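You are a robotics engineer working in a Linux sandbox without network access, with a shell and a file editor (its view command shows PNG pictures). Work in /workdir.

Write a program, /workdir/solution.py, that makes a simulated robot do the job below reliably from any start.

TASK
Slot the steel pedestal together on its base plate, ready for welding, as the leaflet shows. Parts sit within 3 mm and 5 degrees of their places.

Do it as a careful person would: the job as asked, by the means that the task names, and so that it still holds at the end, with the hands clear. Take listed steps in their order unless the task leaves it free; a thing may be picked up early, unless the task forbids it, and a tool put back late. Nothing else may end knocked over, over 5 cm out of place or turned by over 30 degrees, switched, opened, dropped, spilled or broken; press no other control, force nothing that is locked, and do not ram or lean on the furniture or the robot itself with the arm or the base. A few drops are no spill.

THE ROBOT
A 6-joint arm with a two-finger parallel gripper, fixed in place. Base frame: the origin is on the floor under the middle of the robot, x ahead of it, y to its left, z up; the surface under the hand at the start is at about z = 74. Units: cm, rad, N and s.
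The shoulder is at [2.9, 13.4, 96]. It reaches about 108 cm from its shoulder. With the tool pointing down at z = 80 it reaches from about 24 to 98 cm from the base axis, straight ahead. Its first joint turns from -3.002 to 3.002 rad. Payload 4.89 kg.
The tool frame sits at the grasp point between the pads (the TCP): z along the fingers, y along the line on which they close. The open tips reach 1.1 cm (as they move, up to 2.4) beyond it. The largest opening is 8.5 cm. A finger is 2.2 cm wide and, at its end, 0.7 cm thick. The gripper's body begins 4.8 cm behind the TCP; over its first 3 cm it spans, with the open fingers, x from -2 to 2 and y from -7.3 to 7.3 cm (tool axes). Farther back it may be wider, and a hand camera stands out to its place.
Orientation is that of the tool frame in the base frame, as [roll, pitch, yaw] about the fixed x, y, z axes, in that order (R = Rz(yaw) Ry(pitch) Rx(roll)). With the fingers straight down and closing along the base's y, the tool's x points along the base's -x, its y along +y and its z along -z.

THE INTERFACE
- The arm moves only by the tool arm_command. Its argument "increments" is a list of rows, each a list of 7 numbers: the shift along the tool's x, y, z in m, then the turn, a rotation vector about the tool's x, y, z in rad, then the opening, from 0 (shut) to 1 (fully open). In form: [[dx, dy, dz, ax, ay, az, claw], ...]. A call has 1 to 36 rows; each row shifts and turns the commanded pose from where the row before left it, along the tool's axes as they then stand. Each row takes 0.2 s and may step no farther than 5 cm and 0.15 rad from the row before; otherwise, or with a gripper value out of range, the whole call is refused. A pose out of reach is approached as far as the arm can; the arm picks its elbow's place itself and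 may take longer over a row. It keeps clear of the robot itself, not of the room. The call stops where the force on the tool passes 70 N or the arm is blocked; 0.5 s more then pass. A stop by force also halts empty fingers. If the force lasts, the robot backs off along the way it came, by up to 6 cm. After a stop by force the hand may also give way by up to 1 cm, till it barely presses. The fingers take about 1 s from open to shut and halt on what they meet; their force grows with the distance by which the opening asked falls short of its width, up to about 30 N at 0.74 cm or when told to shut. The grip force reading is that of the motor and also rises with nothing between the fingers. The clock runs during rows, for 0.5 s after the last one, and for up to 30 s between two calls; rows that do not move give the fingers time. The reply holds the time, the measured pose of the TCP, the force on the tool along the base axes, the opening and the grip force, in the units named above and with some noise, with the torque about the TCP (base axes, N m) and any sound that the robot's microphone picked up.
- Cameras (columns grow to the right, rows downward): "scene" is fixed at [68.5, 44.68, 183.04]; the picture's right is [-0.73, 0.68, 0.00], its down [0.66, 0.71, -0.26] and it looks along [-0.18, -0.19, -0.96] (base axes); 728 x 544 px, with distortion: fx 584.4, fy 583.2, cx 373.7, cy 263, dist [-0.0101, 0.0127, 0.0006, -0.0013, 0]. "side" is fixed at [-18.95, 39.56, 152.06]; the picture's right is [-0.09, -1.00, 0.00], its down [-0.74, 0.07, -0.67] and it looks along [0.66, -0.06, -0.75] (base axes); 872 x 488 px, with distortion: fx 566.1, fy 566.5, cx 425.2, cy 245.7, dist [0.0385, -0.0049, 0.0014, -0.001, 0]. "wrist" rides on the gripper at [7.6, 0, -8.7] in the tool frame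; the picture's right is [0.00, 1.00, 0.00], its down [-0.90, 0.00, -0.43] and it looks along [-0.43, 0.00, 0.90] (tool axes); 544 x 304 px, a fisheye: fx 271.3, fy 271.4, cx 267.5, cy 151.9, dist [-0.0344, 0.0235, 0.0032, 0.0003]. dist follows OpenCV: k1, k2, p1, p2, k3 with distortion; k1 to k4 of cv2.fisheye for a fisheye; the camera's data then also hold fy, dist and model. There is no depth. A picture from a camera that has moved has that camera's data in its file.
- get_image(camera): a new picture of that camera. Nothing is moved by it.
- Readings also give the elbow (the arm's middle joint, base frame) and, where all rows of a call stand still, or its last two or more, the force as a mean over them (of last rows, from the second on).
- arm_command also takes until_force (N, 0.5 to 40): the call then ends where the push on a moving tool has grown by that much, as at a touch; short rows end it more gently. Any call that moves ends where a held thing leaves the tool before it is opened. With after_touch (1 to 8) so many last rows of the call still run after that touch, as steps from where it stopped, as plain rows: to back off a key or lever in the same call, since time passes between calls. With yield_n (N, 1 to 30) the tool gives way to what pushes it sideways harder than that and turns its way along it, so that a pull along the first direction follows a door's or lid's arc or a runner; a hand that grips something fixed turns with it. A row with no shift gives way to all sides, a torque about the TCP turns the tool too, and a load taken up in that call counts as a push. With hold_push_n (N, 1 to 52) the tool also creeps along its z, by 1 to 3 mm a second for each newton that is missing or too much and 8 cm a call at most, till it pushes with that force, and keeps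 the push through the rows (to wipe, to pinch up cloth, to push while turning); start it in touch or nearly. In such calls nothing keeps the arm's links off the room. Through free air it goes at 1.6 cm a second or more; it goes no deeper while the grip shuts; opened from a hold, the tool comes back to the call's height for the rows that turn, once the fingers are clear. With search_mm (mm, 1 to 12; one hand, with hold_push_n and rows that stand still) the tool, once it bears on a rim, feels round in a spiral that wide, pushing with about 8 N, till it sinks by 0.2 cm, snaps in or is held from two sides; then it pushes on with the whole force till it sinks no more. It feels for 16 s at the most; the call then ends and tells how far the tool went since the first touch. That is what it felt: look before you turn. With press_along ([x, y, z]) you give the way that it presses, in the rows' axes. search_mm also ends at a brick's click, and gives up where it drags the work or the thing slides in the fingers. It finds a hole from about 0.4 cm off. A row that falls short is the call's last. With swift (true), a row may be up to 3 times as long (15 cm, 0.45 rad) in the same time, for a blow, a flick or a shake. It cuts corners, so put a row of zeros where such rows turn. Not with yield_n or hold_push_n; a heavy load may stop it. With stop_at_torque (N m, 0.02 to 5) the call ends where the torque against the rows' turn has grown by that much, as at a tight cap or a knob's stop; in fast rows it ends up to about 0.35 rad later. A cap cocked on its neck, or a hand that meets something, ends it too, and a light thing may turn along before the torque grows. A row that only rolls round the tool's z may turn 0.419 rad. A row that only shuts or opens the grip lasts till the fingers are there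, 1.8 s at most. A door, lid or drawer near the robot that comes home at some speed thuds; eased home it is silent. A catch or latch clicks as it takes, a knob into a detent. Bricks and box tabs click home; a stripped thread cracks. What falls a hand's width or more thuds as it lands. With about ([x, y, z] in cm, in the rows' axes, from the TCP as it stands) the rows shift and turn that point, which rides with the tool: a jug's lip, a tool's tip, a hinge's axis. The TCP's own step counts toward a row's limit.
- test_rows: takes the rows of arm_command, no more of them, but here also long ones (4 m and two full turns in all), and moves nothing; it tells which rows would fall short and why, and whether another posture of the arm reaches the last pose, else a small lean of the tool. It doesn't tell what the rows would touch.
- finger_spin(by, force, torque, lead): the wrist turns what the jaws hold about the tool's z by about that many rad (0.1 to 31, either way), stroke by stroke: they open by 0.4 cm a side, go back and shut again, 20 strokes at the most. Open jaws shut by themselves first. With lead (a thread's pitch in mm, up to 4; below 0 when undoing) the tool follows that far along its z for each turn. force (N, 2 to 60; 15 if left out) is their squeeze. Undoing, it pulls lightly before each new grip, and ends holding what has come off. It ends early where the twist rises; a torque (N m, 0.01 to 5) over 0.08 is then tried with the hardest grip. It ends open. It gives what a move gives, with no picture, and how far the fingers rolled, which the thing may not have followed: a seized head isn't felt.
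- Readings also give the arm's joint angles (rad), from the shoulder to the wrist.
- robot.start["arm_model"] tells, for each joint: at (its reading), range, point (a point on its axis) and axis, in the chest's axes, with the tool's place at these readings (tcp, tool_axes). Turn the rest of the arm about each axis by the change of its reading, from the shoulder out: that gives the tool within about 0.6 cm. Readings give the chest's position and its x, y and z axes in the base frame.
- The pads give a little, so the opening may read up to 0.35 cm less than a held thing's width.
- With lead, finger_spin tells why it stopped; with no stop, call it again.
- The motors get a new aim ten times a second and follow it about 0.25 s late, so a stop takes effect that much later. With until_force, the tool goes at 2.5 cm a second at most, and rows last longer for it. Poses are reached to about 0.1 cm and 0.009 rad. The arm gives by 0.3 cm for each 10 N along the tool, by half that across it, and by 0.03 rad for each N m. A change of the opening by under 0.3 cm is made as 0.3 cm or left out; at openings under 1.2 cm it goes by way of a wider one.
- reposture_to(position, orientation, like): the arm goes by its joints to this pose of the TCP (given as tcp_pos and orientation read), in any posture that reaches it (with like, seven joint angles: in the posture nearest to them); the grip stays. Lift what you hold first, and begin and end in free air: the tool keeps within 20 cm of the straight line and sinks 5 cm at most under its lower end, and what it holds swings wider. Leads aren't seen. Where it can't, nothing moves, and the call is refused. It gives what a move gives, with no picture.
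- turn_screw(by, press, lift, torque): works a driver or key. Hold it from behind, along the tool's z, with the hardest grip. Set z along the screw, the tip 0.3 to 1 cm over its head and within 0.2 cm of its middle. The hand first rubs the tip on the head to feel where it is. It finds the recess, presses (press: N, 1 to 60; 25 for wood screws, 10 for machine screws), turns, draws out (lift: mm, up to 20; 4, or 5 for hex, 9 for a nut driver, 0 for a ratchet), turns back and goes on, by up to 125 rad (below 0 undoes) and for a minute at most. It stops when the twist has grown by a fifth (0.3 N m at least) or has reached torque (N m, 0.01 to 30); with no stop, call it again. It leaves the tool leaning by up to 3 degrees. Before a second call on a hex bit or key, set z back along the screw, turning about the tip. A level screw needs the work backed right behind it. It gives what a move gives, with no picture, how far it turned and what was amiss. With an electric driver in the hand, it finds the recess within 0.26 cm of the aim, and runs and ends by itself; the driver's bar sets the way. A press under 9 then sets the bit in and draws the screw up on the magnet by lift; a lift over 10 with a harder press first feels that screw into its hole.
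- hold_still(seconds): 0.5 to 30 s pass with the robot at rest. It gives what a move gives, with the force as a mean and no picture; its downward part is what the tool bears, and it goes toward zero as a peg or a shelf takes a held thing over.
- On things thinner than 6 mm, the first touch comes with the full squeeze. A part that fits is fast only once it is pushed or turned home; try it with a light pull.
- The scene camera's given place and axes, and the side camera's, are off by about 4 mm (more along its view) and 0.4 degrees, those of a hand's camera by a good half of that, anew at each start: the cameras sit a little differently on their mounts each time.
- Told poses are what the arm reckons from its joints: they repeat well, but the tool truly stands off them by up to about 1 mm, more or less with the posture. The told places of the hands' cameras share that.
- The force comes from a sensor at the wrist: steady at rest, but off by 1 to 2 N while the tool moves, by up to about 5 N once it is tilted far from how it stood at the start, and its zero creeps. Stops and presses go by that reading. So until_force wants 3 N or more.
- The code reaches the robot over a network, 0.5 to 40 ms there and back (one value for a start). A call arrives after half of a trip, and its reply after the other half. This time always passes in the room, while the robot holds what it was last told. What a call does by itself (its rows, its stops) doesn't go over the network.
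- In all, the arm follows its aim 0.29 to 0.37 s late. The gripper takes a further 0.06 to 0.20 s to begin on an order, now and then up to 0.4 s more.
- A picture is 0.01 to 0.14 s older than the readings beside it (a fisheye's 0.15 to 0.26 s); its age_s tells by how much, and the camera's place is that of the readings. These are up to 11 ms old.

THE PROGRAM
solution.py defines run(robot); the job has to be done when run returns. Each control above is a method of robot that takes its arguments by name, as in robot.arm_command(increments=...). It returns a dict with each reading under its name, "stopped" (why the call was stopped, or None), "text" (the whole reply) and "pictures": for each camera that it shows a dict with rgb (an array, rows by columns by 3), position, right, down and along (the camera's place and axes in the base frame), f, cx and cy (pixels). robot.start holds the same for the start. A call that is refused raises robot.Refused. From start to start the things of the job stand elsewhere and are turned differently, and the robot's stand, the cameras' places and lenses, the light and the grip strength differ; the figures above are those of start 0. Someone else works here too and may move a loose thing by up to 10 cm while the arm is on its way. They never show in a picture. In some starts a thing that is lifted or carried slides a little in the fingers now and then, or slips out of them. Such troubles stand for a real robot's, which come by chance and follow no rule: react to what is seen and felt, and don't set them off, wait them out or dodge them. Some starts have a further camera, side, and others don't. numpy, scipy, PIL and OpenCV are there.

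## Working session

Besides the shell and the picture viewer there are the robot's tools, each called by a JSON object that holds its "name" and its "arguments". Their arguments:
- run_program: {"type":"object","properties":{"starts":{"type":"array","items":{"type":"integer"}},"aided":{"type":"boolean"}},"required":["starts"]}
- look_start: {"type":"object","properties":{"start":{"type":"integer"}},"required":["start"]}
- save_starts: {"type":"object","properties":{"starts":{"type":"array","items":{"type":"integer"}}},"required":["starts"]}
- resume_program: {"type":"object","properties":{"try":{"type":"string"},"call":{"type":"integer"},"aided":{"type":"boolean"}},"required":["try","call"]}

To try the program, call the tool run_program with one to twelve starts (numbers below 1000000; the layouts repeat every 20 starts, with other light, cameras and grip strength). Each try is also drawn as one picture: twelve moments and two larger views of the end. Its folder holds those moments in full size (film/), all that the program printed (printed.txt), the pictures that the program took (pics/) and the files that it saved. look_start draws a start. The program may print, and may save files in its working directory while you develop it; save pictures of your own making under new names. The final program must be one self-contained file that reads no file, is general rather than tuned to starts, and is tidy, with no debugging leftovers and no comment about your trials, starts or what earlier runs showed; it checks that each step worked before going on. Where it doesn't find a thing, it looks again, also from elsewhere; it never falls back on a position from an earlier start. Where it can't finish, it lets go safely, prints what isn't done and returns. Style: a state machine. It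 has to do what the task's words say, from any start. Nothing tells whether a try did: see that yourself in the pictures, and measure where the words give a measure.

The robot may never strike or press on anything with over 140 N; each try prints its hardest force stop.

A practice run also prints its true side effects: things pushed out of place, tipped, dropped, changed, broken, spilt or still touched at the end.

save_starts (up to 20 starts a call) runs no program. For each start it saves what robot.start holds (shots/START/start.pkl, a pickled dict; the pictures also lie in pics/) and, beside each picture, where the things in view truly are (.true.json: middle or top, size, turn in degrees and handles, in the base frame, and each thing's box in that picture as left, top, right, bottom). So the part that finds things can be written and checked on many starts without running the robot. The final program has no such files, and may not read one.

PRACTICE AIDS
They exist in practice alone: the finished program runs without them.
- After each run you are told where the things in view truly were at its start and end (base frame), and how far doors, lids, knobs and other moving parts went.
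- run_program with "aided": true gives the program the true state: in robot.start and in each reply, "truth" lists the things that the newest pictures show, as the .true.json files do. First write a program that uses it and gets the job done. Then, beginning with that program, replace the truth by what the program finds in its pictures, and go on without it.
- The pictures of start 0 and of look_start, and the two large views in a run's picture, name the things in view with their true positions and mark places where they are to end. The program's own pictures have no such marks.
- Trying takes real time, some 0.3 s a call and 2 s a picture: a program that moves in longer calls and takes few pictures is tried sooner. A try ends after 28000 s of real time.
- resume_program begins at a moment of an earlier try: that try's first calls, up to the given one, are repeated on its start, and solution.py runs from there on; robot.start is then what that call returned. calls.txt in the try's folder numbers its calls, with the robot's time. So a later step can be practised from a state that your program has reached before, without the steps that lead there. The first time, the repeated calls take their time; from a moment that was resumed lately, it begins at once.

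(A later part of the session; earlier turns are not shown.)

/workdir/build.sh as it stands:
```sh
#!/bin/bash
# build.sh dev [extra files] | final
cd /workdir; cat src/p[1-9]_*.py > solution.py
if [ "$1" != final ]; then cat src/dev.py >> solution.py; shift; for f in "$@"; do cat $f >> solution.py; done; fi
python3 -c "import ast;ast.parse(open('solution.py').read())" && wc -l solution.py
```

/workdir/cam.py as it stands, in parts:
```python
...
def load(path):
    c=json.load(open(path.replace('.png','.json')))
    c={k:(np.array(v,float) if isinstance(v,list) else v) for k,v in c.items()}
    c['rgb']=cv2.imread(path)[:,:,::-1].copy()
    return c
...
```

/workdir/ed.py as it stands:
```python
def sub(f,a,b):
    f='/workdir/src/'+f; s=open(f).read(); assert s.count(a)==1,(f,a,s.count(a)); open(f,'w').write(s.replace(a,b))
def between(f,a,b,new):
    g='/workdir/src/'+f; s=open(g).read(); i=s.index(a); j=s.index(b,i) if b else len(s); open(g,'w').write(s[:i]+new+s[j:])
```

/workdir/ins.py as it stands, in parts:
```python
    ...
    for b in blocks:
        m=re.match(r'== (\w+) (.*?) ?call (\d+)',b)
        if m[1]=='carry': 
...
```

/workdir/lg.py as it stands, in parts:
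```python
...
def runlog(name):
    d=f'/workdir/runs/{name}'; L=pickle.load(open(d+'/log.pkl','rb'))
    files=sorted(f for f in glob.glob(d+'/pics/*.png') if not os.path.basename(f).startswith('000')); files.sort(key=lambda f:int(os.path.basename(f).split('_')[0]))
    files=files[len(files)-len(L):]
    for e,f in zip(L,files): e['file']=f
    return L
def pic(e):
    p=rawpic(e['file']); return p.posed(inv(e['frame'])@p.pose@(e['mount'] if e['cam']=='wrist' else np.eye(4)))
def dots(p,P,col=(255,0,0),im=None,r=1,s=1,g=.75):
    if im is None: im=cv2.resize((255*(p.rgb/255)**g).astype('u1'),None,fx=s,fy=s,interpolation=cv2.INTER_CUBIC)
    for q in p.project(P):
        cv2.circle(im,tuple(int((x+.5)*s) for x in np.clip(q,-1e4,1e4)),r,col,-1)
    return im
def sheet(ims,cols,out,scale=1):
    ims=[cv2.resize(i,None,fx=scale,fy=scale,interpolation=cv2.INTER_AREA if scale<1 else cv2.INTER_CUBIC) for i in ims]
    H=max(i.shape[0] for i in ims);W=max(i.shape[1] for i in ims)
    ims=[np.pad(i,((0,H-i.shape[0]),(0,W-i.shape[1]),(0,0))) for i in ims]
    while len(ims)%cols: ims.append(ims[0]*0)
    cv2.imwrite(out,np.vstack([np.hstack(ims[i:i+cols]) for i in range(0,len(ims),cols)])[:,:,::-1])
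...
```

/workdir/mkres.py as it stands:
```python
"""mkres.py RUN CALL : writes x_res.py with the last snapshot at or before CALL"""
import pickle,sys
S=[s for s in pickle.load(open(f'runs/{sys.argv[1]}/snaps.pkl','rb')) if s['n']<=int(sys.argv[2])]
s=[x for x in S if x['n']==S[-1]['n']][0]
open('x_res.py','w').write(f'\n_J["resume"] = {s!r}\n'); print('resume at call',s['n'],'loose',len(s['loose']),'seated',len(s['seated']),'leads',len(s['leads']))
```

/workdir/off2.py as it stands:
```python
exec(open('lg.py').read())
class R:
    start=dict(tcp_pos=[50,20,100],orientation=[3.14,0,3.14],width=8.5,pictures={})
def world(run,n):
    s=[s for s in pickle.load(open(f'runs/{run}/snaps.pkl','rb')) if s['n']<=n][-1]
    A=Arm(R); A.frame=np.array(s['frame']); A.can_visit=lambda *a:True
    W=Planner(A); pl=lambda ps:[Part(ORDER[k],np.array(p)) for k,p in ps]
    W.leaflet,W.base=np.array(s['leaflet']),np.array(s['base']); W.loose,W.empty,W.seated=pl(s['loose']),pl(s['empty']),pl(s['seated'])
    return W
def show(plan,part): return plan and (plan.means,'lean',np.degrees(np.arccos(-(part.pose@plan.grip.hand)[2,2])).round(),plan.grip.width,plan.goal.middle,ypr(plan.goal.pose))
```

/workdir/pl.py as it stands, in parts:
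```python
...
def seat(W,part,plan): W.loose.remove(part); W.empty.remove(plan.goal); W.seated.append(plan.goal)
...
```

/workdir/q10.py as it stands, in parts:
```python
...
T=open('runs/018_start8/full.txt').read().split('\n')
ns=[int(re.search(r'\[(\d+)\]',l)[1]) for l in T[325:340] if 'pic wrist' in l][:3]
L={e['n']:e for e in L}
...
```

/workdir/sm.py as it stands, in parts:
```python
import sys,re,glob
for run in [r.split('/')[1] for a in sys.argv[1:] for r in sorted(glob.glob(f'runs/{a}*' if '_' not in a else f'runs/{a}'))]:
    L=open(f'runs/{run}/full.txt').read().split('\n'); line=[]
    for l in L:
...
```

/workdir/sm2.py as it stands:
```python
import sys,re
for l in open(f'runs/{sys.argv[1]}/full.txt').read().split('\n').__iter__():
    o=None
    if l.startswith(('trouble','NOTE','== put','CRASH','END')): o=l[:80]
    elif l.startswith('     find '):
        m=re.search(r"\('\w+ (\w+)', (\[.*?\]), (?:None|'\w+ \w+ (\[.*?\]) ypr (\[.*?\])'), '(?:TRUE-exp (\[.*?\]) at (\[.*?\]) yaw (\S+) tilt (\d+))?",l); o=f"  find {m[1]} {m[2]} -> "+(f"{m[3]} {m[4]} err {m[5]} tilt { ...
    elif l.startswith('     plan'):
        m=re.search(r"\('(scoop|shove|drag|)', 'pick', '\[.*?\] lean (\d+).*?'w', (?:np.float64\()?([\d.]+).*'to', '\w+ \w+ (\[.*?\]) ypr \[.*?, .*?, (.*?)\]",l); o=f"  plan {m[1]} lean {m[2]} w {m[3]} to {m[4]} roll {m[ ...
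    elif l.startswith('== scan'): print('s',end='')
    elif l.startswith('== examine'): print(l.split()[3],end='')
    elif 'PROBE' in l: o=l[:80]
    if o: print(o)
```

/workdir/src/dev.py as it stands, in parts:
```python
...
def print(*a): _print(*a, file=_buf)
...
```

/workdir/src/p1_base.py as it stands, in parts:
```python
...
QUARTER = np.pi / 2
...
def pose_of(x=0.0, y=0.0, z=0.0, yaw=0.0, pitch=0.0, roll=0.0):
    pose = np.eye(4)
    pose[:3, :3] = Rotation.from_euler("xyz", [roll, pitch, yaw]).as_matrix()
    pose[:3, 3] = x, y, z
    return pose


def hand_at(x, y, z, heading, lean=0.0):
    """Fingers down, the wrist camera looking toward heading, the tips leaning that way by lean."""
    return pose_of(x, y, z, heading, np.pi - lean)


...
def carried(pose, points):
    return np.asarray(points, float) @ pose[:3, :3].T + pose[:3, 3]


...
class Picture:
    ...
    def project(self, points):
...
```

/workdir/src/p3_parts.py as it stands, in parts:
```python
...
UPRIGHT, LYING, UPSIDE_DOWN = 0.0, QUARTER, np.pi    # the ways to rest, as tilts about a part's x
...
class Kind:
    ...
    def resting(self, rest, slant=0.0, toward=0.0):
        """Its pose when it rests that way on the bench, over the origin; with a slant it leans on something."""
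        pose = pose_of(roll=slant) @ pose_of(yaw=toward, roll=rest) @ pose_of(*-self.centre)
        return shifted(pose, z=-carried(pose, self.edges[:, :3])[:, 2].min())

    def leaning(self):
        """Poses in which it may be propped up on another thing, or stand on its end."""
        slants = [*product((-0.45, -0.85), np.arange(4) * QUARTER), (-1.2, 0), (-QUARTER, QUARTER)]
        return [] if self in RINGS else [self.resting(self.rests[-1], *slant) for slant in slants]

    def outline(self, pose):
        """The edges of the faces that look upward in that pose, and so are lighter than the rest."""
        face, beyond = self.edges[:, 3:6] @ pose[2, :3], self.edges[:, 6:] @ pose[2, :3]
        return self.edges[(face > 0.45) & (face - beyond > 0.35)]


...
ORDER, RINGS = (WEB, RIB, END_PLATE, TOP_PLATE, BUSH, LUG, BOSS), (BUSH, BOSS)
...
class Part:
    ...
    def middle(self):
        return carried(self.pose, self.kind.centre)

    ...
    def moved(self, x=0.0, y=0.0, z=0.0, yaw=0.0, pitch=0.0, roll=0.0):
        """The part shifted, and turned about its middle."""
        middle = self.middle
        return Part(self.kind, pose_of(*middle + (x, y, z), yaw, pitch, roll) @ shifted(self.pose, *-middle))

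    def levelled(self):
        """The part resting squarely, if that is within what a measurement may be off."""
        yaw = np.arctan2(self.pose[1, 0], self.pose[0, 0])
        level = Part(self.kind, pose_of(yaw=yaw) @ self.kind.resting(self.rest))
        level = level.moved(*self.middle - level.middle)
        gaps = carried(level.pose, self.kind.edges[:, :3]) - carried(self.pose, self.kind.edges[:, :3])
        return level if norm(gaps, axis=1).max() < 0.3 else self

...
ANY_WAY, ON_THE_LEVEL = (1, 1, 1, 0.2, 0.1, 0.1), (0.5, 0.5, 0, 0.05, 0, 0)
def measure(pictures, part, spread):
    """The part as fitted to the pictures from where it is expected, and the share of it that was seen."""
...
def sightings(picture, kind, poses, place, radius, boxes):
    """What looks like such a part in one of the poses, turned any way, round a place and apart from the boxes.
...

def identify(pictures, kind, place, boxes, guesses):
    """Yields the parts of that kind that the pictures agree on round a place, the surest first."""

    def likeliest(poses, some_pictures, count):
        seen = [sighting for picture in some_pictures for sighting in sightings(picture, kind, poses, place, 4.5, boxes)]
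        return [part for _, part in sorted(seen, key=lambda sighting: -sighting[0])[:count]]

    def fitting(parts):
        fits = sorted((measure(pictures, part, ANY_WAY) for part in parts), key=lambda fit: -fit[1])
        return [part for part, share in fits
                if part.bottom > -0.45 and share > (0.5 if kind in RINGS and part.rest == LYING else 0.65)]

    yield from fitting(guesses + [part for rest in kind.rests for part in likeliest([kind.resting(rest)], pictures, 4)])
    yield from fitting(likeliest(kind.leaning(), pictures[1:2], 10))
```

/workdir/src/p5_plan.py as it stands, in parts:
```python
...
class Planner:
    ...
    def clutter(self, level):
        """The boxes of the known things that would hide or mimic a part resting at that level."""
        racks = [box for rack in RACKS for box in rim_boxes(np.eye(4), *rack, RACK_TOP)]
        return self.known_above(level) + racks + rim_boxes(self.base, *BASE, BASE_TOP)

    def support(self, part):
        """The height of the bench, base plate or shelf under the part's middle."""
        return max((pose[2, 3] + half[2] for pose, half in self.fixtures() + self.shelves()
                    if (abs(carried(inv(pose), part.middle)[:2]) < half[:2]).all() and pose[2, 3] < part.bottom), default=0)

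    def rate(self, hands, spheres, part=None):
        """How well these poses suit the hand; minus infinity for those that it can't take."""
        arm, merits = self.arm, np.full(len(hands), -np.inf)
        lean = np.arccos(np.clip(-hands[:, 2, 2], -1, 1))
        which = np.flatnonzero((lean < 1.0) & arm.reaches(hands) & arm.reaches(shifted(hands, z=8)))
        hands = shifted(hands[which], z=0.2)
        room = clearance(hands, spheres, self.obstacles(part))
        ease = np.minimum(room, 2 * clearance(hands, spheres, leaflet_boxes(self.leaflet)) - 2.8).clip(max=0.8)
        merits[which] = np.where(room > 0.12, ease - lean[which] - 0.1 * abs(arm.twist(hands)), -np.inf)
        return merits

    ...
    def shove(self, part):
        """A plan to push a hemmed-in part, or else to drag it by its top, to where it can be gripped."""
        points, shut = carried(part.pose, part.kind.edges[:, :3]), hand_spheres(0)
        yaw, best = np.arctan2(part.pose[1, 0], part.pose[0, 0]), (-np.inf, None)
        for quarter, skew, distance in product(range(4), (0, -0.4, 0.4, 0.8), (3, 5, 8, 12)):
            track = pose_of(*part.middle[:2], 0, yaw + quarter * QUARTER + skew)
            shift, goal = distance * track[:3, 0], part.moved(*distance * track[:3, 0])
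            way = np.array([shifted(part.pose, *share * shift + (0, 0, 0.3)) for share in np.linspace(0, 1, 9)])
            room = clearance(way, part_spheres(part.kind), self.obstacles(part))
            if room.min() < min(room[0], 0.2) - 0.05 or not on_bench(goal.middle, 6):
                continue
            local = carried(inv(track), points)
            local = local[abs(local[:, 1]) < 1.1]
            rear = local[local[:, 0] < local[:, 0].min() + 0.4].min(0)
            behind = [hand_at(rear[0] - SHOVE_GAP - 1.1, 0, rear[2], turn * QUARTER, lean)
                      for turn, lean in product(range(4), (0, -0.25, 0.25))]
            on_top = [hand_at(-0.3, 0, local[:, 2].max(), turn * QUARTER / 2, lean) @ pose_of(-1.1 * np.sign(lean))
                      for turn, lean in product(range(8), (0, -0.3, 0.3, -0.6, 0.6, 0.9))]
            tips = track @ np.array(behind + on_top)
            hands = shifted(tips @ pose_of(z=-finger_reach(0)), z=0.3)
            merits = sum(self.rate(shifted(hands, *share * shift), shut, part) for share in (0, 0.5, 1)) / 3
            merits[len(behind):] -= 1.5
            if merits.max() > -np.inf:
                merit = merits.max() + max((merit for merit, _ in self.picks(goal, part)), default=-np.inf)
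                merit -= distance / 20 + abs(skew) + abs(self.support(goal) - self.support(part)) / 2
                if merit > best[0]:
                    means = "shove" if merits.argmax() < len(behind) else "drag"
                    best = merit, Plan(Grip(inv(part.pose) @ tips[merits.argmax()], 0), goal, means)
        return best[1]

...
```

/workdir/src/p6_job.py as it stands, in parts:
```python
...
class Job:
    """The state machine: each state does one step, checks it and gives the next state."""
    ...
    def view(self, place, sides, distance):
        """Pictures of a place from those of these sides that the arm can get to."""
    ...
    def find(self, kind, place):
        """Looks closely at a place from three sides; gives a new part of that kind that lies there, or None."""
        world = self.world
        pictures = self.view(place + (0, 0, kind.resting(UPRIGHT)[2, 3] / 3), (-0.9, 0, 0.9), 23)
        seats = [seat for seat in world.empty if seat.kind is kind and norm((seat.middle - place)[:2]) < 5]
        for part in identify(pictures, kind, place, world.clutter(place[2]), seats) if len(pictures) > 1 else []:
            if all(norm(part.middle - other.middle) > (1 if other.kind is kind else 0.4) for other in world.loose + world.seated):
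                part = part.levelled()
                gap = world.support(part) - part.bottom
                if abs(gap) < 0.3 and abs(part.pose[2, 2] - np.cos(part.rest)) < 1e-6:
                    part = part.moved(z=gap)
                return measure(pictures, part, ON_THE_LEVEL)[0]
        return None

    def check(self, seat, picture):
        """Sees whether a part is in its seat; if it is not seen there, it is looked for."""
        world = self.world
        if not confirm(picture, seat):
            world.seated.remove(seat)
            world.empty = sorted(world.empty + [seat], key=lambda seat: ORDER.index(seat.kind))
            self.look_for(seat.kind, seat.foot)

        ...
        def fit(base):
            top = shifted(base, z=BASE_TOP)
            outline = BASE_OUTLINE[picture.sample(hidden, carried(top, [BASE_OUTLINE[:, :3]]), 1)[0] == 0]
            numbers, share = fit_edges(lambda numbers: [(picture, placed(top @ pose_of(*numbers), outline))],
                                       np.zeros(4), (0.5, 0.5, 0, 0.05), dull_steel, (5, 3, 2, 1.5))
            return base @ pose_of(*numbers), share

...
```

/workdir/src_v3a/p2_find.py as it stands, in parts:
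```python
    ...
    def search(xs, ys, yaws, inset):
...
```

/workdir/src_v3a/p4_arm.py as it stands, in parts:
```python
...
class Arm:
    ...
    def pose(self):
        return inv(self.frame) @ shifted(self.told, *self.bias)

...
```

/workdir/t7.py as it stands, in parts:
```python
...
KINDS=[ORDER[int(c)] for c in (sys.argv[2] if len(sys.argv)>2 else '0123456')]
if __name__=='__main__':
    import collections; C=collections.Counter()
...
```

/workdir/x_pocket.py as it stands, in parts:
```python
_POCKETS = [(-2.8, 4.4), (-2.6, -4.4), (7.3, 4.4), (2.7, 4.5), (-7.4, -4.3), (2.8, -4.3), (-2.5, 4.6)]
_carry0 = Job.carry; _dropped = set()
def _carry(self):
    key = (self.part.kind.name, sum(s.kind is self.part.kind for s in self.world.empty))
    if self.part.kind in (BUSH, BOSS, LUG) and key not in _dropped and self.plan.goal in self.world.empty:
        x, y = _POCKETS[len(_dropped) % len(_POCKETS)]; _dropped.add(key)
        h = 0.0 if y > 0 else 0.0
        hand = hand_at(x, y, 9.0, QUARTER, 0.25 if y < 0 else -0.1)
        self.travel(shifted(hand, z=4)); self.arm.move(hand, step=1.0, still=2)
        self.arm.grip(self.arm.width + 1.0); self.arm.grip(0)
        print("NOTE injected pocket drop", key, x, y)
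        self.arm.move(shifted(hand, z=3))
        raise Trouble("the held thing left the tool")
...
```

View /workdir/v/a.png

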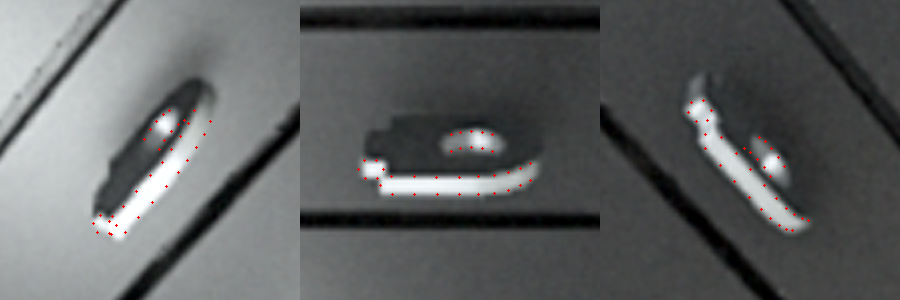

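```bash
cd /workdir; cat > ev_find.py <<'EOF'
# replays every recorded Job.find offline against the truth
exec(open('off2.py').read())
import re,time,warnings; warnings.simplefilter('ignore')
from multiprocessing import Pool
def cases(run):
    try: L=runlog(run); S=pickle.load(open(f'runs/{run}/snaps.pkl','rb'))
    except Exception: return []
    out=[]; n0=None
    for l in open(f'runs/{run}/full.txt'):
        if l.startswith('== examine'): n0=int(re.search(r'call (\d+)',l)[1]); ns=[]
        elif n0 is not None and ' pic wrist' in l: ns.append(int(re.search(r'\[(\d+)\]',l)[1]))
        elif l.startswith('     find ('):
            m=re.search(r"\('(\w+ \w+)', (\[.*?\]), (None)?",l); out.append((run,n0,tuple(ns),m[1],eval(m[2]),not m[3])); n0=None
    return out
def one(c):
    run,n0,ns,name,place,was=c; L=runlog(run); E=[e for e in L if e['n'] in ns]; kind=[k for k in ORDER if k.name==name][0]
    if len(E)<2: return None
    J=Job.__new__(Job); J.world=world(run,n0); J.view=lambda *a:[pic(e) for e in E]
    part=J.find(kind,np.array(place,float))
    T={tuple(t['centre']):t for e in E for t in e['truth'] or [] if name in t['name']}
    T=[(carried(inv(E[0]['frame']),t['centre']),t) for t in T.values()]
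    known=[p for p in J.world.loose+J.world.seated if p.kind is kind]
    T=[(q,t) for q,t in T if all(norm(q-p.middle)>1 for p in known)]
    ref=part.middle if part else np.array(place); q,t=min(T,key=lambda c:norm(c[0]-ref),default=(np.full(3,99.),dict(tilt=0)))
    if not part: return ('miss' if norm((q-place)[:2])<4 else 'none',run,n0,name,q.round(1),t['tilt'],was)
    tilt=np.degrees(np.arccos(np.clip(part.pose[2,2],-1,1))); bad=norm(q-part.middle)>0.4 or abs(tilt-t['tilt'])>12
    return ('BAD' if bad else 'ok',run,n0,name,(q-part.middle).round(2),t['tilt'],round(tilt),was)
if __name__=='__main__':
    runs=[os.path.basename(r) for a in sys.argv[1:] for r in sorted(glob.glob(f'runs/{a}*'))]
    C=[c for r in runs for c in cases(r)]
    import collections; N=collections.Counter()
    for r in Pool(2).imap(one,C):
        if r:
            N[r[0]]+=1
            if r[0] in('BAD','miss'): print(*r)
    print(N)
EOF
time python3 ev_find.py 017 018 019 020 021 022 2>&1 | tail -50
```

```text
Still running in the background as job /tmp/bash_jobs.1000/4a116e090051 (pid 7538).
```

```bash
cat /tmp/bash_jobs.1000/4a116e090051/stdout /tmp/bash_jobs.1000/4a116e090051/stderr | cut -c1-140; nproc
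```

```text
miss 017_start9 159 cross rib [3.2 1.6 6.7] 90 False
miss 017_start9 931 lifting lug [-6.9  0.1  7.9] 0 False
BAD 018_start3 201 end plate [-0.2  -0.68  0.02] 3 0 True
miss 018_start3 276 top plate [-0.2 -1.2  6.7] 9 False
miss 018_start3 329 top plate [ 2.3 -0.2  6.8] 0 False
miss 018_start3 448 lifting lug [-9.4 -1.6  2.9] 0 False
miss 018_start3 474 lifting lug [-9.4 -1.6  2.9] 0 False
BAD 018_start5 1102 corner boss [0.04 0.24 0.18] 14 0 True
BAD 018_start5 1151 corner boss [0.07 0.23 0.19] 15 0 True
BAD 018_start5 1208 corner boss [-0.25  0.53  0.28] 32 0 True
BAD 018_start8 456 cross rib [-0.41  0.27 -0.1 ] 0 14 True
miss 018_start8 476 cross rib [ 1.  -0.1  5.9] 8 False
miss 018_start8 516 cross rib [ 1.  -0.1  5.9] 8 False
BAD 019_start28 265 wide bush [ 0.7  -0.39  0.07] 90 90 True
miss 020_start33 628 corner boss [-11.1   5.6   2.2] 0 False
miss 020_start33 642 corner boss [-11.1   5.6   2.2] 0 False
miss 021_start36 345 wide bush [-1.4  3.6  2.2] 90 False
BAD 022_start36 454 lifting lug [-0.    0.37  0.4 ] 90 0 True
BAD 022_start36 485 lifting lug [0.38 0.11 0.31] 90 0 True
BAD 022_start36 513 lifting lug [-0.39  0.1   0.48] 90 0 True
BAD 022_start36 541 lifting lug [0.4  0.12 0.41] 90 0 True
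BAD 022_start36 569 lifting lug [-0.36  0.13  0.44] 90 0 True
BAD 022_start36 597 lifting lug [0.38 0.22 0.33] 90 0 True
BAD 022_start36 622 lifting lug [-0.31  0.18  0.29] 90 0 True
BAD 022_start36 649 lifting lug [0.41 0.1  0.4 ] 90 0 True
BAD 022_start36 676 lifting lug [-0.32  0.1   0.44] 90 0 True
BAD 022_start36 703 lifting lug [0.39 0.11 0.41] 90 0 True
BAD 022_start36 734 lifting lug [-0.35  0.11  0.4 ] 90 0 True
BAD 022_start36 763 lifting lug [0.41 0.16 0.36] 90 0 True
BAD 022_start36 791 lifting lug [-0.3   0.15  0.39] 90 0 True
BAD 022_start36 820 lifting lug [0.37 0.13 0.46] 90 0 True
BAD 022_start36 845 lifting lug [-0.3   0.09  0.37] 90 0 True
BAD 022_start36 870 lifting lug [0.36 0.14 0.28] 90 0 True
Counter({'ok': 391, 'none': 251, 'BAD': 22, 'miss': 11})

real	9m45.200s
user	19m12.644s
sys	0m4.265s
2
```

```bash
cd /workdir; cat > e1.py <<'EOF'
from ed import *
between('p3_parts.py','def identify(',None,'''def identify(pictures, kind, place, boxes, guesses):
    """The parts of that kind that the pictures agree on round a place, each with the share of it that was seen."""

    def likeliest(poses, some_pictures, count):
        seen = [sighting for picture in some_pictures for sighting in sightings(picture, kind, poses, place, 4.5, boxes)]
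        return [part for _, part in sorted(seen, key=lambda sighting: -sighting[0])[:count]]

    poses = [kind.resting(rest) for rest in kind.rests] + kind.leaning()[:1]
    parts = [part for pose in poses for part in likeliest([pose], pictures, 4)]
    fits = [measure(pictures, part, ANY_WAY) for part in guesses + parts + likeliest(kind.leaning()[1:], pictures[1:2], 10)]
    return [(part, share) for part, share in fits
            if part.bottom > -0.45 and share > (0.5 if kind in RINGS and part.rest == LYING else 0.65)]
''')
sub('p3_parts.py','''        """Poses in which it may be propped up on another thing, or stand on its end."""
        slants = [*product((-0.45, -0.85), np.arange(4) * QUARTER), (-1.2, 0), (-QUARTER, QUARTER)]''','''        """Poses in which it may stand on its end, or be propped up on another thing."""
        slants = [(-QUARTER, QUARTER), *product((-0.45, -0.85), np.arange(4) * QUARTER), (-1.2, 0)]''')
sub('p6_job.py','''        for part in identify(pictures, kind, place, world.clutter(place[2]), seats) if len(pictures) > 1 else []:
''','''        fits = identify(pictures, kind, place, world.clutter(place[2]), seats) if len(pictures) > 1 else []
        for part, _ in sorted(fits, key=lambda fit: world.oddness(fit[0]) - fit[1]):
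''')
sub('p5_plan.py','''    def rate(self, hands''','''    def oddness(self, part):
        """How much less a sighting counts for not resting squarely on what is under it."""
        return 0.05 * (abs(part.bottom - self.support(part)) > 0.3) + 0.05 * (abs(part.pose[2, :3]).max() < 0.99)

    def rate(self, hands''')
sub('p5_plan.py','''            on_top = [hand_at(-0.3, 0, local[:, 2].max(), turn * QUARTER / 2, lean) @ pose_of(-1.1 * np.sign(lean))
                      for turn, lean in product(range(8), (0, -0.3, 0.3, -0.6, 0.6, 0.9))]
''','''            on_top = [hand_at(x, 0, local[:, 2].max(), turn * QUARTER / 2, lean) @ pose_of(-1.1 * np.sign(lean))
                      for x, turn, lean in product((-0.3, 0.6), range(8), (0, -0.3, 0.3, -0.6, 0.6))]
''')
sub('p5_plan.py','''            merits[len(behind):] -= 1.5
''','''            merits -= np.repeat([0, 1.5, 2.5], [len(behind), len(on_top) // 2, len(on_top) // 2])
''')
EOF
python3 e1.py; (python3 ev_find.py 017 018 019 020 021 022 > v/ev2.txt 2>&1; python3 t8.py 180 > v/t8.txt 2>&1; cat v/ev2.txt v/t8.txt | cut -c1-250)
```

```text
Still running in the background as job /tmp/bash_jobs.1000/877068cc5e96 (pid 7584).
```

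```bash
cd /workdir; cat v/ev2.txt v/t8.txt | cut -c1-250
```

```text
miss 017_start9 159 cross rib [3.2 1.6 6.7] 90 False
miss 017_start9 931 lifting lug [-6.9  0.1  7.9] 0 False
BAD 018_start3 201 end plate [-0.17 -0.73 -0.04] 3 92 True
miss 018_start3 276 top plate [-0.2 -1.2  6.7] 9 False
miss 018_start3 329 top plate [ 2.3 -0.2  6.8] 0 False
miss 018_start3 448 lifting lug [-9.4 -1.6  2.9] 0 False
miss 018_start3 474 lifting lug [-9.4 -1.6  2.9] 0 False
BAD 018_start5 378 end plate [ 0.81  0.06 -0.06] 14 21 True
BAD 018_start5 1102 corner boss [0.04 0.24 0.18] 14 0 True
BAD 018_start5 1151 corner boss [0.07 0.23 0.19] 15 0 True
BAD 018_start5 1208 corner boss [-0.25  0.53  0.28] 32 0 True
BAD 018_start8 456 cross rib [-0.41  0.27 -0.1 ] 0 14 True
miss 018_start8 476 cross rib [ 1.  -0.1  5.9] 8 False
miss 018_start8 516 cross rib [ 1.  -0.1  5.9] 8 False
BAD 019_start28 265 wide bush [ 0.7  -0.39  0.07] 90 90 True
miss 020_start33 628 corner boss [-11.1   5.6   2.2] 0 False
miss 020_start33 642 corner boss [-11.1   5.6   2.2] 0 False
miss 021_start36 345 wide bush [-1.4  3.6  2.2] 90 False
Counter({'ok': 406, 'none': 251, 'miss': 11, 'BAD': 7})
[(('corner boss', True, ''), 40), (('corner boss', True, 'drag'), 19), (('corner boss', True, 'shove'), 1), (('lifting lug', True, ''), 39), (('lifting lug', True, 'drag'), 4), (('lifting lug', True, 'shove'), 17), (('wide bush', True, ''), 45), (('w
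```

```bash
cd /workdir; cat > q19.py <<'EOF'
exec(open('ev_find.py').read().split("if __name__")[0])
ims=[]
for run,n0 in [(a.split(':')[0],int(a.split(':')[1])) for a in sys.argv[1:]]:
    c=[c for c in cases(run) if c[1]==n0][0]; _,_,ns,name,place,_=c; kind=[k for k in ORDER if k.name==name][0]
    E=[e for e in runlog(run) if e['n'] in ns]; P=[pic(e) for e in E]; W=world(run,n0); place=np.array(place,float)
    fits=sorted(identify(P,kind,place,W.clutter(place[2]),[]),key=lambda f:W.oddness(f[0])-f[1])
    T=[(carried(inv(E[0]['frame']),t['centre']),t) for t in E[1]['truth'] if name in t['name']]; q,t=min(T,key=lambda c:norm(c[0]-place))
    print(run,n0,name,place,'true',q,t['yaw']+45,t['tilt'])
    seen=set()
    for p,s in fits:
        key=tuple(p.middle.round(1))
        if key not in seen: print('   ',round(s,2),W.oddness(p),p.middle.round(2),ypr(p.pose).round(),round(p.bottom,2))
        seen.add(key)
        if len(seen)>3: break
    if not fits: print([[ (round(float(s),2),p.middle.round(1).tolist()) for s,p in sightings(x,kind,[kind.resting(0)],place,4.5,W.clutter(place[2]))[:2]] for x in P], measure(P,Part(kind,pose_of(*q)@pose_of(*-kind.centre)),ANY_WAY)[1])
    for p in P:
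        f=fits[0][0] if fits else None
        im=dots(p,carried(f.pose,kind.outline(f.pose)[:,:3]) if f else [q],s=3,r=1); c=(p.project(q)*3).astype(int); im=np.pad(im,((150,150),(150,150),(0,0))); ims.append(im[c[1]:c[1]+300,c[0]:c[0]+300])
sheet(ims,6,'v/a.png')
EOF
python3 q19.py 018_start3:201 018_start5:378 020_start33:628 020_start33:642 018_start3:448 019_start28:265
```

```text
018_start3 201 end plate [ 7.8 -3.   0.7] true [ 7.665 -8.301  2.968] -90.0 3
    0.81 0.0 [ 7.84 -7.57  3.01] [ 105.   88. -164.] -0.0
    0.79 0.0 [ 7.87 -7.29  2.98] [89. -2.  0.] -0.01
018_start5 378 end plate [-7.8  0.   0.7] true [-7.783  0.572  3.668] -89.0 14
    0.98 0.05 [-8.59  0.51  3.73] [91. 13. 17.] 0.74
    0.98 0.1 [-7.78  0.49  3.6 ] [91. 13.  1.] 0.5
    0.85 0.05 [-6.85  0.41  3.76] [-89. -12.  18.] 0.79
    0.81 0.1 [-7.77 -0.35  3.85] [-92.  76. 177.] 0.34
020_start33 628 corner boss [-10.8   4.8   3.5] true [-11.15    5.616   2.188] 111.0 0
[[(0.43, [-12.0, 4.6, 4.8])], [(0.42, [-11.1, 4.2, 4.8])], [(0.43, [-10.2, 4.8, 4.8]), (0.19, [-11.4, 4.6, 4.8])]] 0.9791666666666666
020_start33 642 corner boss [-10.6   3.4   6.2] true [-11.15    5.616   2.188] 111.0 0
[[(0.44, [-12.7, 3.8, 7.4])], [(0.38, [-11.0, 3.0, 7.4])], [(0.42, [-9.4, 3.7, 7.4]), (0.2, [-10.6, 3.7, 7.4])]] 1.0
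018_start3 448 lifting lug [-7.1 -0.6  0.7] true [-9.381 -1.596  2.868] -78.0 0
[[(0.37, [-9.4, -1.5, 2.6]), (0.3, [-10.8, -4.4, 2.6])], [(0.47, [-9.2, -1.6, 2.6]), (0.28, [-9.6, 0.0, 2.6])], [(0.3, [-8.8, -4.4, 2.6])]] 0.17708333333333334
019_start28 265 wide bush [43.5  7.4  0.7] true [48.887  9.42   1.288] 68.0 90
    0.51 0.0 [48.27  9.78  1.24] [65.  3. 86.] -0.0
    0.51 0.0 [48.23  9.76  1.17] [66. -4. 87.] -0.07
```

View /workdir/v/a.png

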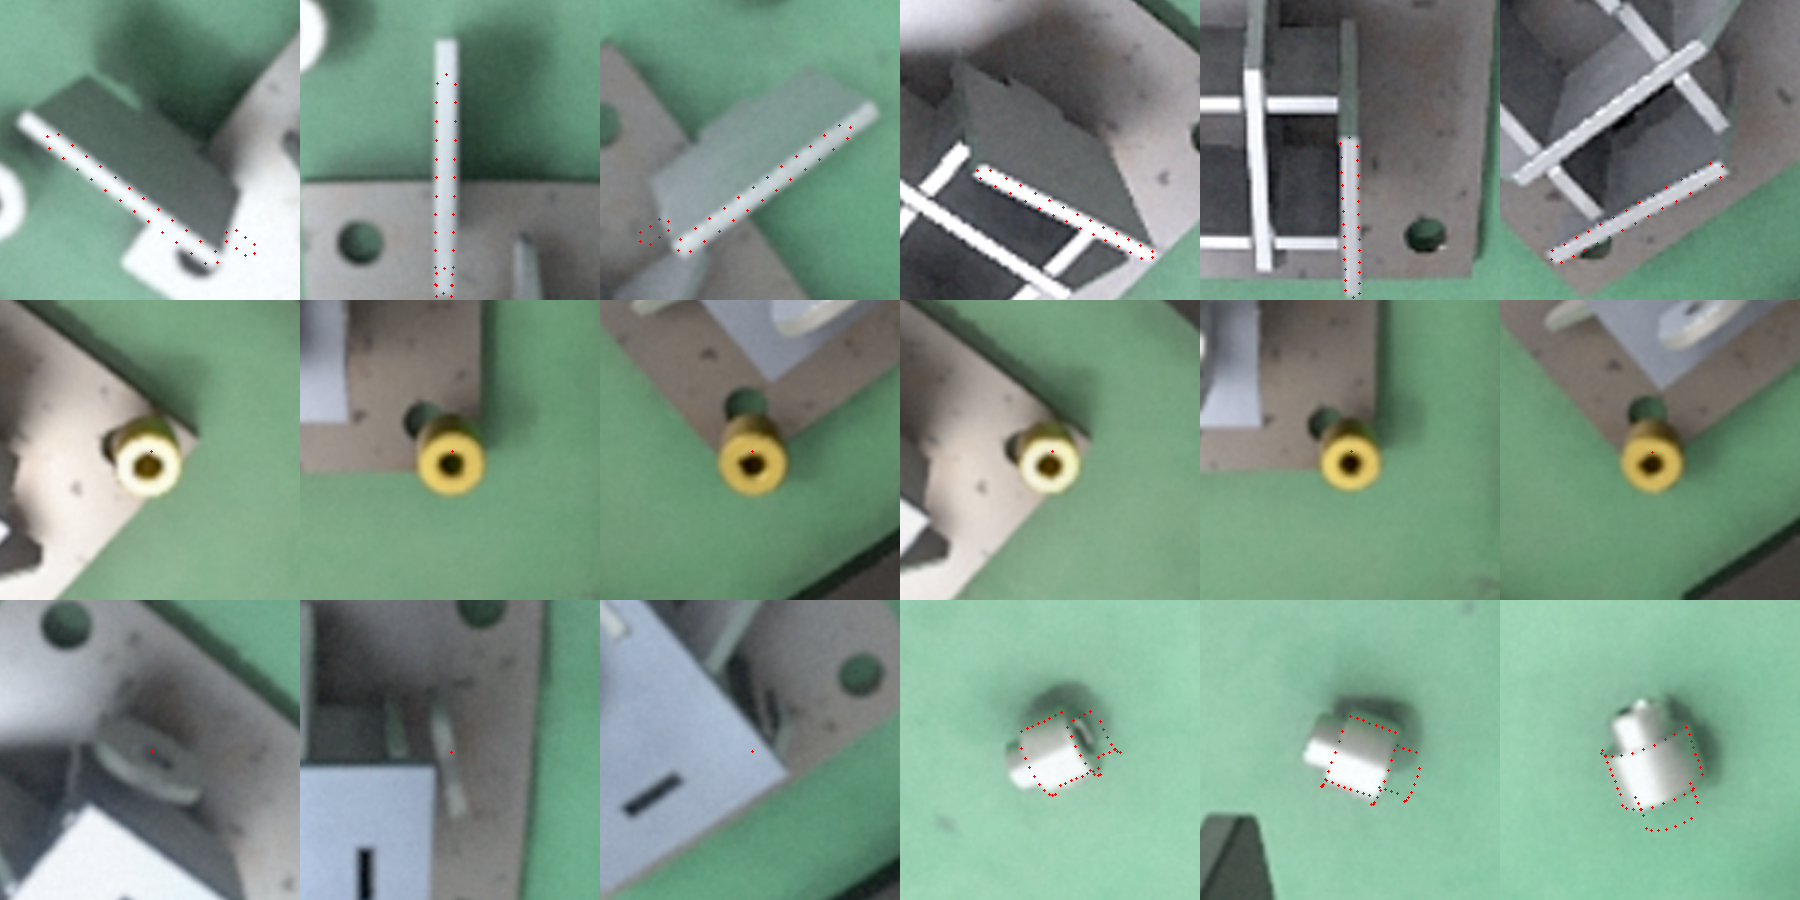

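```bash
cd /workdir; cat > e1.py <<'EOF'
from ed import *
between('p6_job.py','    def find(self, kind, place):','    def check(self','''    def find(self, kind, place):
        """Looks closely at a place from three sides; gives a new part of that kind that lies there, or None."""
        world = self.world
        pictures = self.view(place + (0, 0, kind.resting(UPRIGHT)[2, 3] / 3), (-0.9, 0, 0.9), 23)

        def likeliest(place):
            seats = [seat for seat in world.empty if seat.kind is kind and norm((seat.middle - place)[:2]) < 5]
            fits = [fit for fit in identify(pictures, kind, place, world.clutter(place[2]), seats) if world.is_new(fit[0])]
            return max(fits, key=lambda fit: fit[1] - world.oddness(fit[0]), default=[None])[0]

        part = len(pictures) > 1 and likeliest(place)
        if part and norm((part.middle - place)[:2]) > 3:
            part = likeliest(np.array([*part.middle[:2], place[2]])) or part
        if not part:
            return None
        part = part.levelled()
        gap = world.support(part) - part.bottom
        if abs(gap) < 0.3 and abs(part.pose[2, 2] - np.cos(part.rest)) < 1e-6:
            part = part.moved(z=gap)
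        return measure(pictures, part, ON_THE_LEVEL)[0]

''')
between('p5_plan.py','    def oddness(self','    def rate(self','''    def is_new(self, part):
        return all(norm(part.middle - other.middle) > (1 if other.kind is part.kind else 0.4)
                   for other in self.loose + self.seated)

    def oddness(self, part):
        """How much less a sighting counts for leaning, or for not resting on what is under it."""
        return 0.1 * (0.15 < abs(part.pose[2, 1]) < 0.99) + 0.05 * (abs(part.bottom - self.support(part)) > 0.3)

''')
EOF
python3 e1.py; python3 - <<'EOF'
s=open('/workdir/ev_find.py').read()
s=s.replace("C=[c for r in runs for c in cases(r)]","C=[c for r in runs for c in cases(r) if c[5] or 'all' in sys.argv]")
open('/workdir/ev_find.py','w').write(s)
EOF
timeout 575 python3 ev_find.py 018 019_start2 022 2>&1 | cut -c1-150
```

```text
BAD 018_start5 1102 corner boss [0.04 0.24 0.18] 14 0 True
BAD 018_start5 1151 corner boss [0.07 0.23 0.19] 15 0 True
BAD 018_start5 1208 corner boss [-0.25  0.53  0.28] 32 0 True
Counter({'ok': 227, 'BAD': 3})
```

```bash
cd /workdir; python3 mkres.py 022_start36 440; sed -i 's/^_POCKETS = .*/_POCKETS = [(-2.6, -4.4), (2.7, 4.5), (-2.5, 4.4), (2.7, 4.3), (2.9, -4.2), (-7.4, 4.3)]/' x_pocket.py;  ./build.sh dev x_pocket.py x_res.py
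```

```text
resume at call 438 loose 6 seated 10 leads 0
1700 solution.py
```

{"name": "resume_program", "arguments": {"try": "022_start36", "call": 438, "aided": true}}

```text
start 36: the program ran to its end; ended at 1094 s after 169 calls; force stops 0; side effects: none; picture: runs/023_start36/film.png
truly, at the start (base frame, cm): long web middle [24.0, 75.0, 77.7], turned -45.0 degrees; long web middle [20.5, 71.4, 77.7], turned -45.0 degrees; cross rib middle [61.2, 37.8, 76.9], turned -45.0 degrees; cross rib middle [57.6, 34.3, 76.9], turned -45.0 degrees; cross rib middle [54.1, 30.8, 76.9], turned -45.0 degrees; end plate middle [12.0, 70.0, 77.4], turned -45.0 degrees; end plate middle [19.1, 62.9, 77.4], turned -45.0 degrees; slotted top plate middle [52.0, 21.6, 76.6], turned -45.0 degrees; wide bush middle [48.7, 14.3, 75.2], turned -60.0 degrees; wide bush middle [79.8, 42.1, 75.2], turned 115.0 degrees; lifting lug middle [8.1, 64.7, 76.8], turned -45.0 degrees; lifting lug middle [13.8, 59.0, 76.8], turned -45.0 degrees; corner boss middle [73.2, 16.4, 75.2], turned 136.0 degrees; corner boss middle [74.2, 34.2, 75.2], turned -65.0 degrees; corner boss middle [55.7, 48.6, 75.2], turned 152.0 degrees; corner boss middle [70.6, 19.9, 75.2], turned 24.0 degrees
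truly, at the end (base frame, cm): long web middle [37.5, 48.8, 77.3], turned -45.0 degrees; long web middle [40.3, 51.6, 77.3], turned -45.0 degrees; cross rib middle [35.0, 54.2, 77.5], turned 45.0 degrees; cross rib middle [38.9, 50.2, 77.5], turned 45.0 degrees; cross rib middle [42.8, 46.3, 77.5], turned 45.0 degrees; end plate middle [44.4, 44.7, 77.0], turned -135.0 degrees; end plate middle [33.4, 55.7, 77.0], turned -135.0 degrees; slotted top plate middle [38.9, 50.3, 80.2], turned -45.0 degrees; wide bush middle [37.0, 52.2, 80.8], turned 34.0 degrees; wide bush middle [52.4, 65.1, 75.4], turned 128.0 degrees; lifting lug middle [43.8, 45.3, 81.9], turned -135.0 degrees; lifting lug middle [33.8, 55.1, 81.9], turned -135.0 degrees; corner boss middle [73.2, 16.4, 75.2], turned 136.0 degrees; corner boss middle [74.2, 34.2, 75.2], turned -65.0 degrees; corner boss middle [40.3, 54.0, 76.3], turned 155.0 degrees; corner boss middle [70.6, 19.9, 75.2], turned 24.0 degrees
NOTE search aborted
END real 199 s; calls 607 pics 48 left ['corner boss', 'corner boss', 'corner boss', 'corner boss']
```

```bash
cd /workdir; python3 sm2.py 023_start36 | cut -c1-150;  grep -v "fit_edges\|sightings\|pic wrist" runs/023_start36/full.txt | cut -c1-200 | grep -A12 "== shove" | head -40
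```

```text
  plan  lean 0 w 0.4 to [-7.0, 0.0, 7.9] roll 0.0
NOTE injected pocket drop ('lifting lug', 2) -2.6 -4.4
trouble: the held thing left the tool
454  find lug [-2.5, -4.4, 0.7] -> [-2.53, -4.47, 2.9] [89.6, -0.0, 0.0] err [0.03, 0.36, 0.21] tilt 46
  plan  lean 0 w 0.4 to [-7.0, -0.0, 7.9] roll 0.0
     PROBE lifting lug True off [-0.02, 0.04, 0.23] touches 1 slide 0.15
  plan  lean 0 w 0.4 to [7.0, 0.0, 7.9] roll 0.0
NOTE injected pocket drop ('lifting lug', 1) 2.7 4.5
trouble: the held thing left the tool
495  find lug [2.7, 4.6, 0.7] -> [2.68, 5.55, 2.5] [-33.5, 89.7, -123.0] err [-0.02, 0.16, 0.01] tilt 90
  plan  lean 41 w 0.4 to [7.0, -0.0, 7.9] roll 0.0
     PROBE lifting lug True off [0.01, -0.07, -0.01] touches 1 slide -0.04
  plan  lean 0 w 2.0 to [10.3, 5.2, 1.35] roll 0.0
NOTE injected pocket drop ('corner boss', 4) -2.5 4.4
trouble: the held thing left the tool
539  find boss [-2.4, 4.4, 0.7] -> None; true [-1.66, 3.81, 2.31] tilt 41
546  find boss [13.0, 10.6, -0.0] -> None; true [-1.66, 3.81, 2.31] tilt 41
sssssssssss574  find boss [34.1, 9.2, 5.4] -> None; true [36.32, 13.77, 1.21] tilt 0
ssssssssss600  find boss [-1.8, 3.8, 0.7] -> None; true [-1.66, 3.81, 2.31] tilt 41
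NOTE search aborted
END real 199 s; calls 607 pics 48 left ['corner boss', 'corner boss', 'corner bo
```

View /workdir/runs/023_start36/film.png

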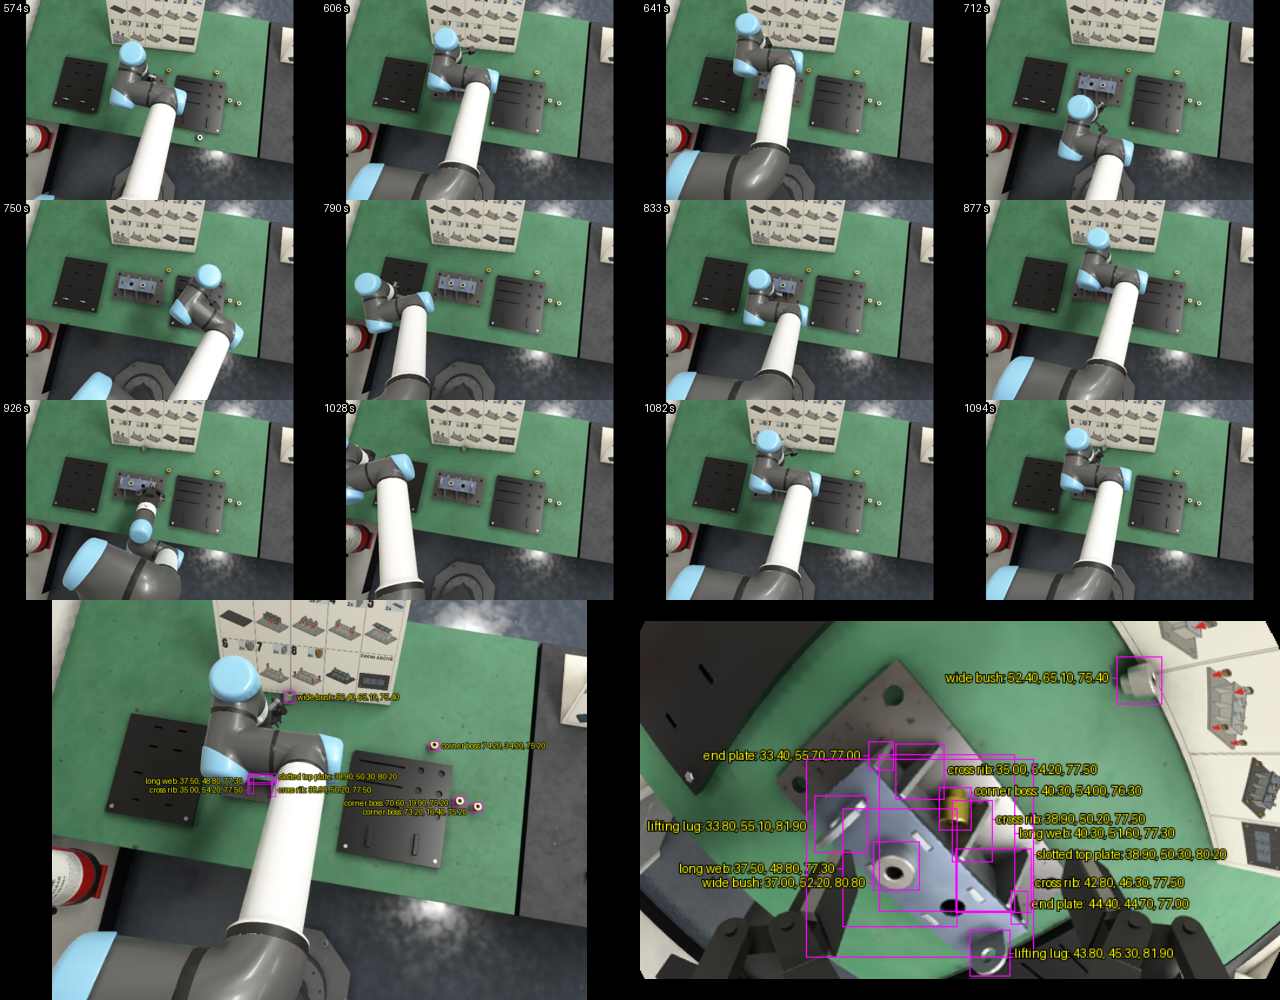

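```bash
cd /workdir; cat > q20.py <<'EOF'
exec(open('off2.py').read())
for e in runlog(sys.argv[1])[:22]:
    print(e['n'],e['state'],e['tcp'][:3,3].round(1),[(carried(inv(e['frame']),t['centre']).round(1).tolist(),t['tilt']) for t in e['truth'] if 'bush' in t['name']])
EOF
python3 q20.py 023_start36 | sed -n 7,17p; grep -v "fit_edges\|sightings" runs/023_start36/full.txt | cut -c1-250 | sed -n '/pocket drop (.lifting lug., 1/,/== insert/p'
```

```text
480 inspect [-7.  -0.7 17.4] [([-2.7, 0.2, 6.8], 0), ([-0.9, 20.2, 1.4], 46)]
483 approach [-32.  -11.5   8.6] [([-2.7, 0.2, 6.8], 0), ([-0.9, 20.2, 1.4], 46)]
497 examine [ 4.4  6.  14. ] [([-2.7, 0.2, 6.8], 0), ([-0.9, 20.2, 1.4], 46)]
500 examine [ 2.   6.8 14. ] [([-2.7, 0.2, 6.8], 0), ([-0.9, 20.2, 1.4], 46)]
502 examine [ 0.9  6.1 14. ] [([-2.7, 0.2, 6.8], 0), ([-0.9, 20.2, 1.4], 46)]
505 approach [2.7 9.6 7.1] [([-2.7, 0.2, 6.8], 0), ([-0.9, 20.2, 1.4], 46)]
514 carry [ 7.  -1.1 12.5] [([-2.7, 0.2, 6.8], 0), ([-0.9, 20.2, 1.4], 46)]
525 inspect [ 7.  -4.3 15.5] [([-2.7, 0.2, 6.8], 0), ([-0.9, 20.2, 1.4], 46)]
528 approach [13.1 10.7  8. ] [([-2.7, 0.2, 6.8], 0), ([-0.9, 20.2, 1.4], 46)]
541 examine [-0.6  5.8 13.6] [([-2.7, 0.2, 6.8], 0), ([-0.9, 20.2, 1.4], 46)]
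543 examine [-1.8  6.6 13.6] [([-2.7, 0.2, 6.8], 0), ([-0.9, 20.2, 1.4], 46)]
NOTE injected pocket drop ('lifting lug', 1) 2.7 4.5
trouble: the held thing left the tool
== recover lifting lug call 493 t=875.1 w=0.0
== examine  call 495 t=878.5 w=1.01 lead 1.00 [2.7, 4.6, 0.7]
   [497] pic wrist tcp [4.42, 6.05, 13.97] 
   [500] pic wrist tcp [1.98, 6.82, 13.97] 
   [502] pic wrist tcp [0.86, 6.06, 14.04] 
     find ('lifting lug', [2.7, 4.6, 0.7], 'lifting lug [2.68, 5.55, 2.5] ypr [-33.5, 89.7, -123.0]', 'TRUE-exp [-0.02, 0.16, 0.01] at [2.66, 5.72, 2.51] yaw 45.0 tilt 90')
     plan ('lifting lug [2.68, 5.55, 2.5] ypr [-33.5, 89.7, -123.0]', ('', 'pick', '[2.7, 6.6, 3.7] lean 41 twist -2', 'w', 0.4, 'tips', [0.6, 0.0, -2.42], 'to', 'lifting lug [7.0, -0.0, 7.9] ypr [90.0, 0.0, 0.0]', '[7.0, -1.2, 9.0] lean 49 twist -8'
== approach lifting lug call 503 t=895.1 w=8.51
   [505] pic wrist tcp [2.7, 9.63, 7.09] TRUE-exp [-0.02, 0.16, 0.01] at [2.66, 5.72, 2.51] yaw 45.0 tilt 90
== grasp lifting lug call 505 t=902.9 w=1.93
   [510] t=909.7 5 at [2.66, 6.58, 3.67] F [0.7, 1.4, -1.1] M [-0.26, 0.08, 0.04] w 1.93 | None
== carry lifting lug call 512 t=912.9 w=0.4
   [514] pic wrist tcp [7.01, -1.13, 12.54] TRUE-exp [0.03, 0.16, -0.0] at [7.04, 0.2, 11.51] yaw -135.0 tilt 0
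== insert lifting lug call 514 t=917.8 w=0.4
```

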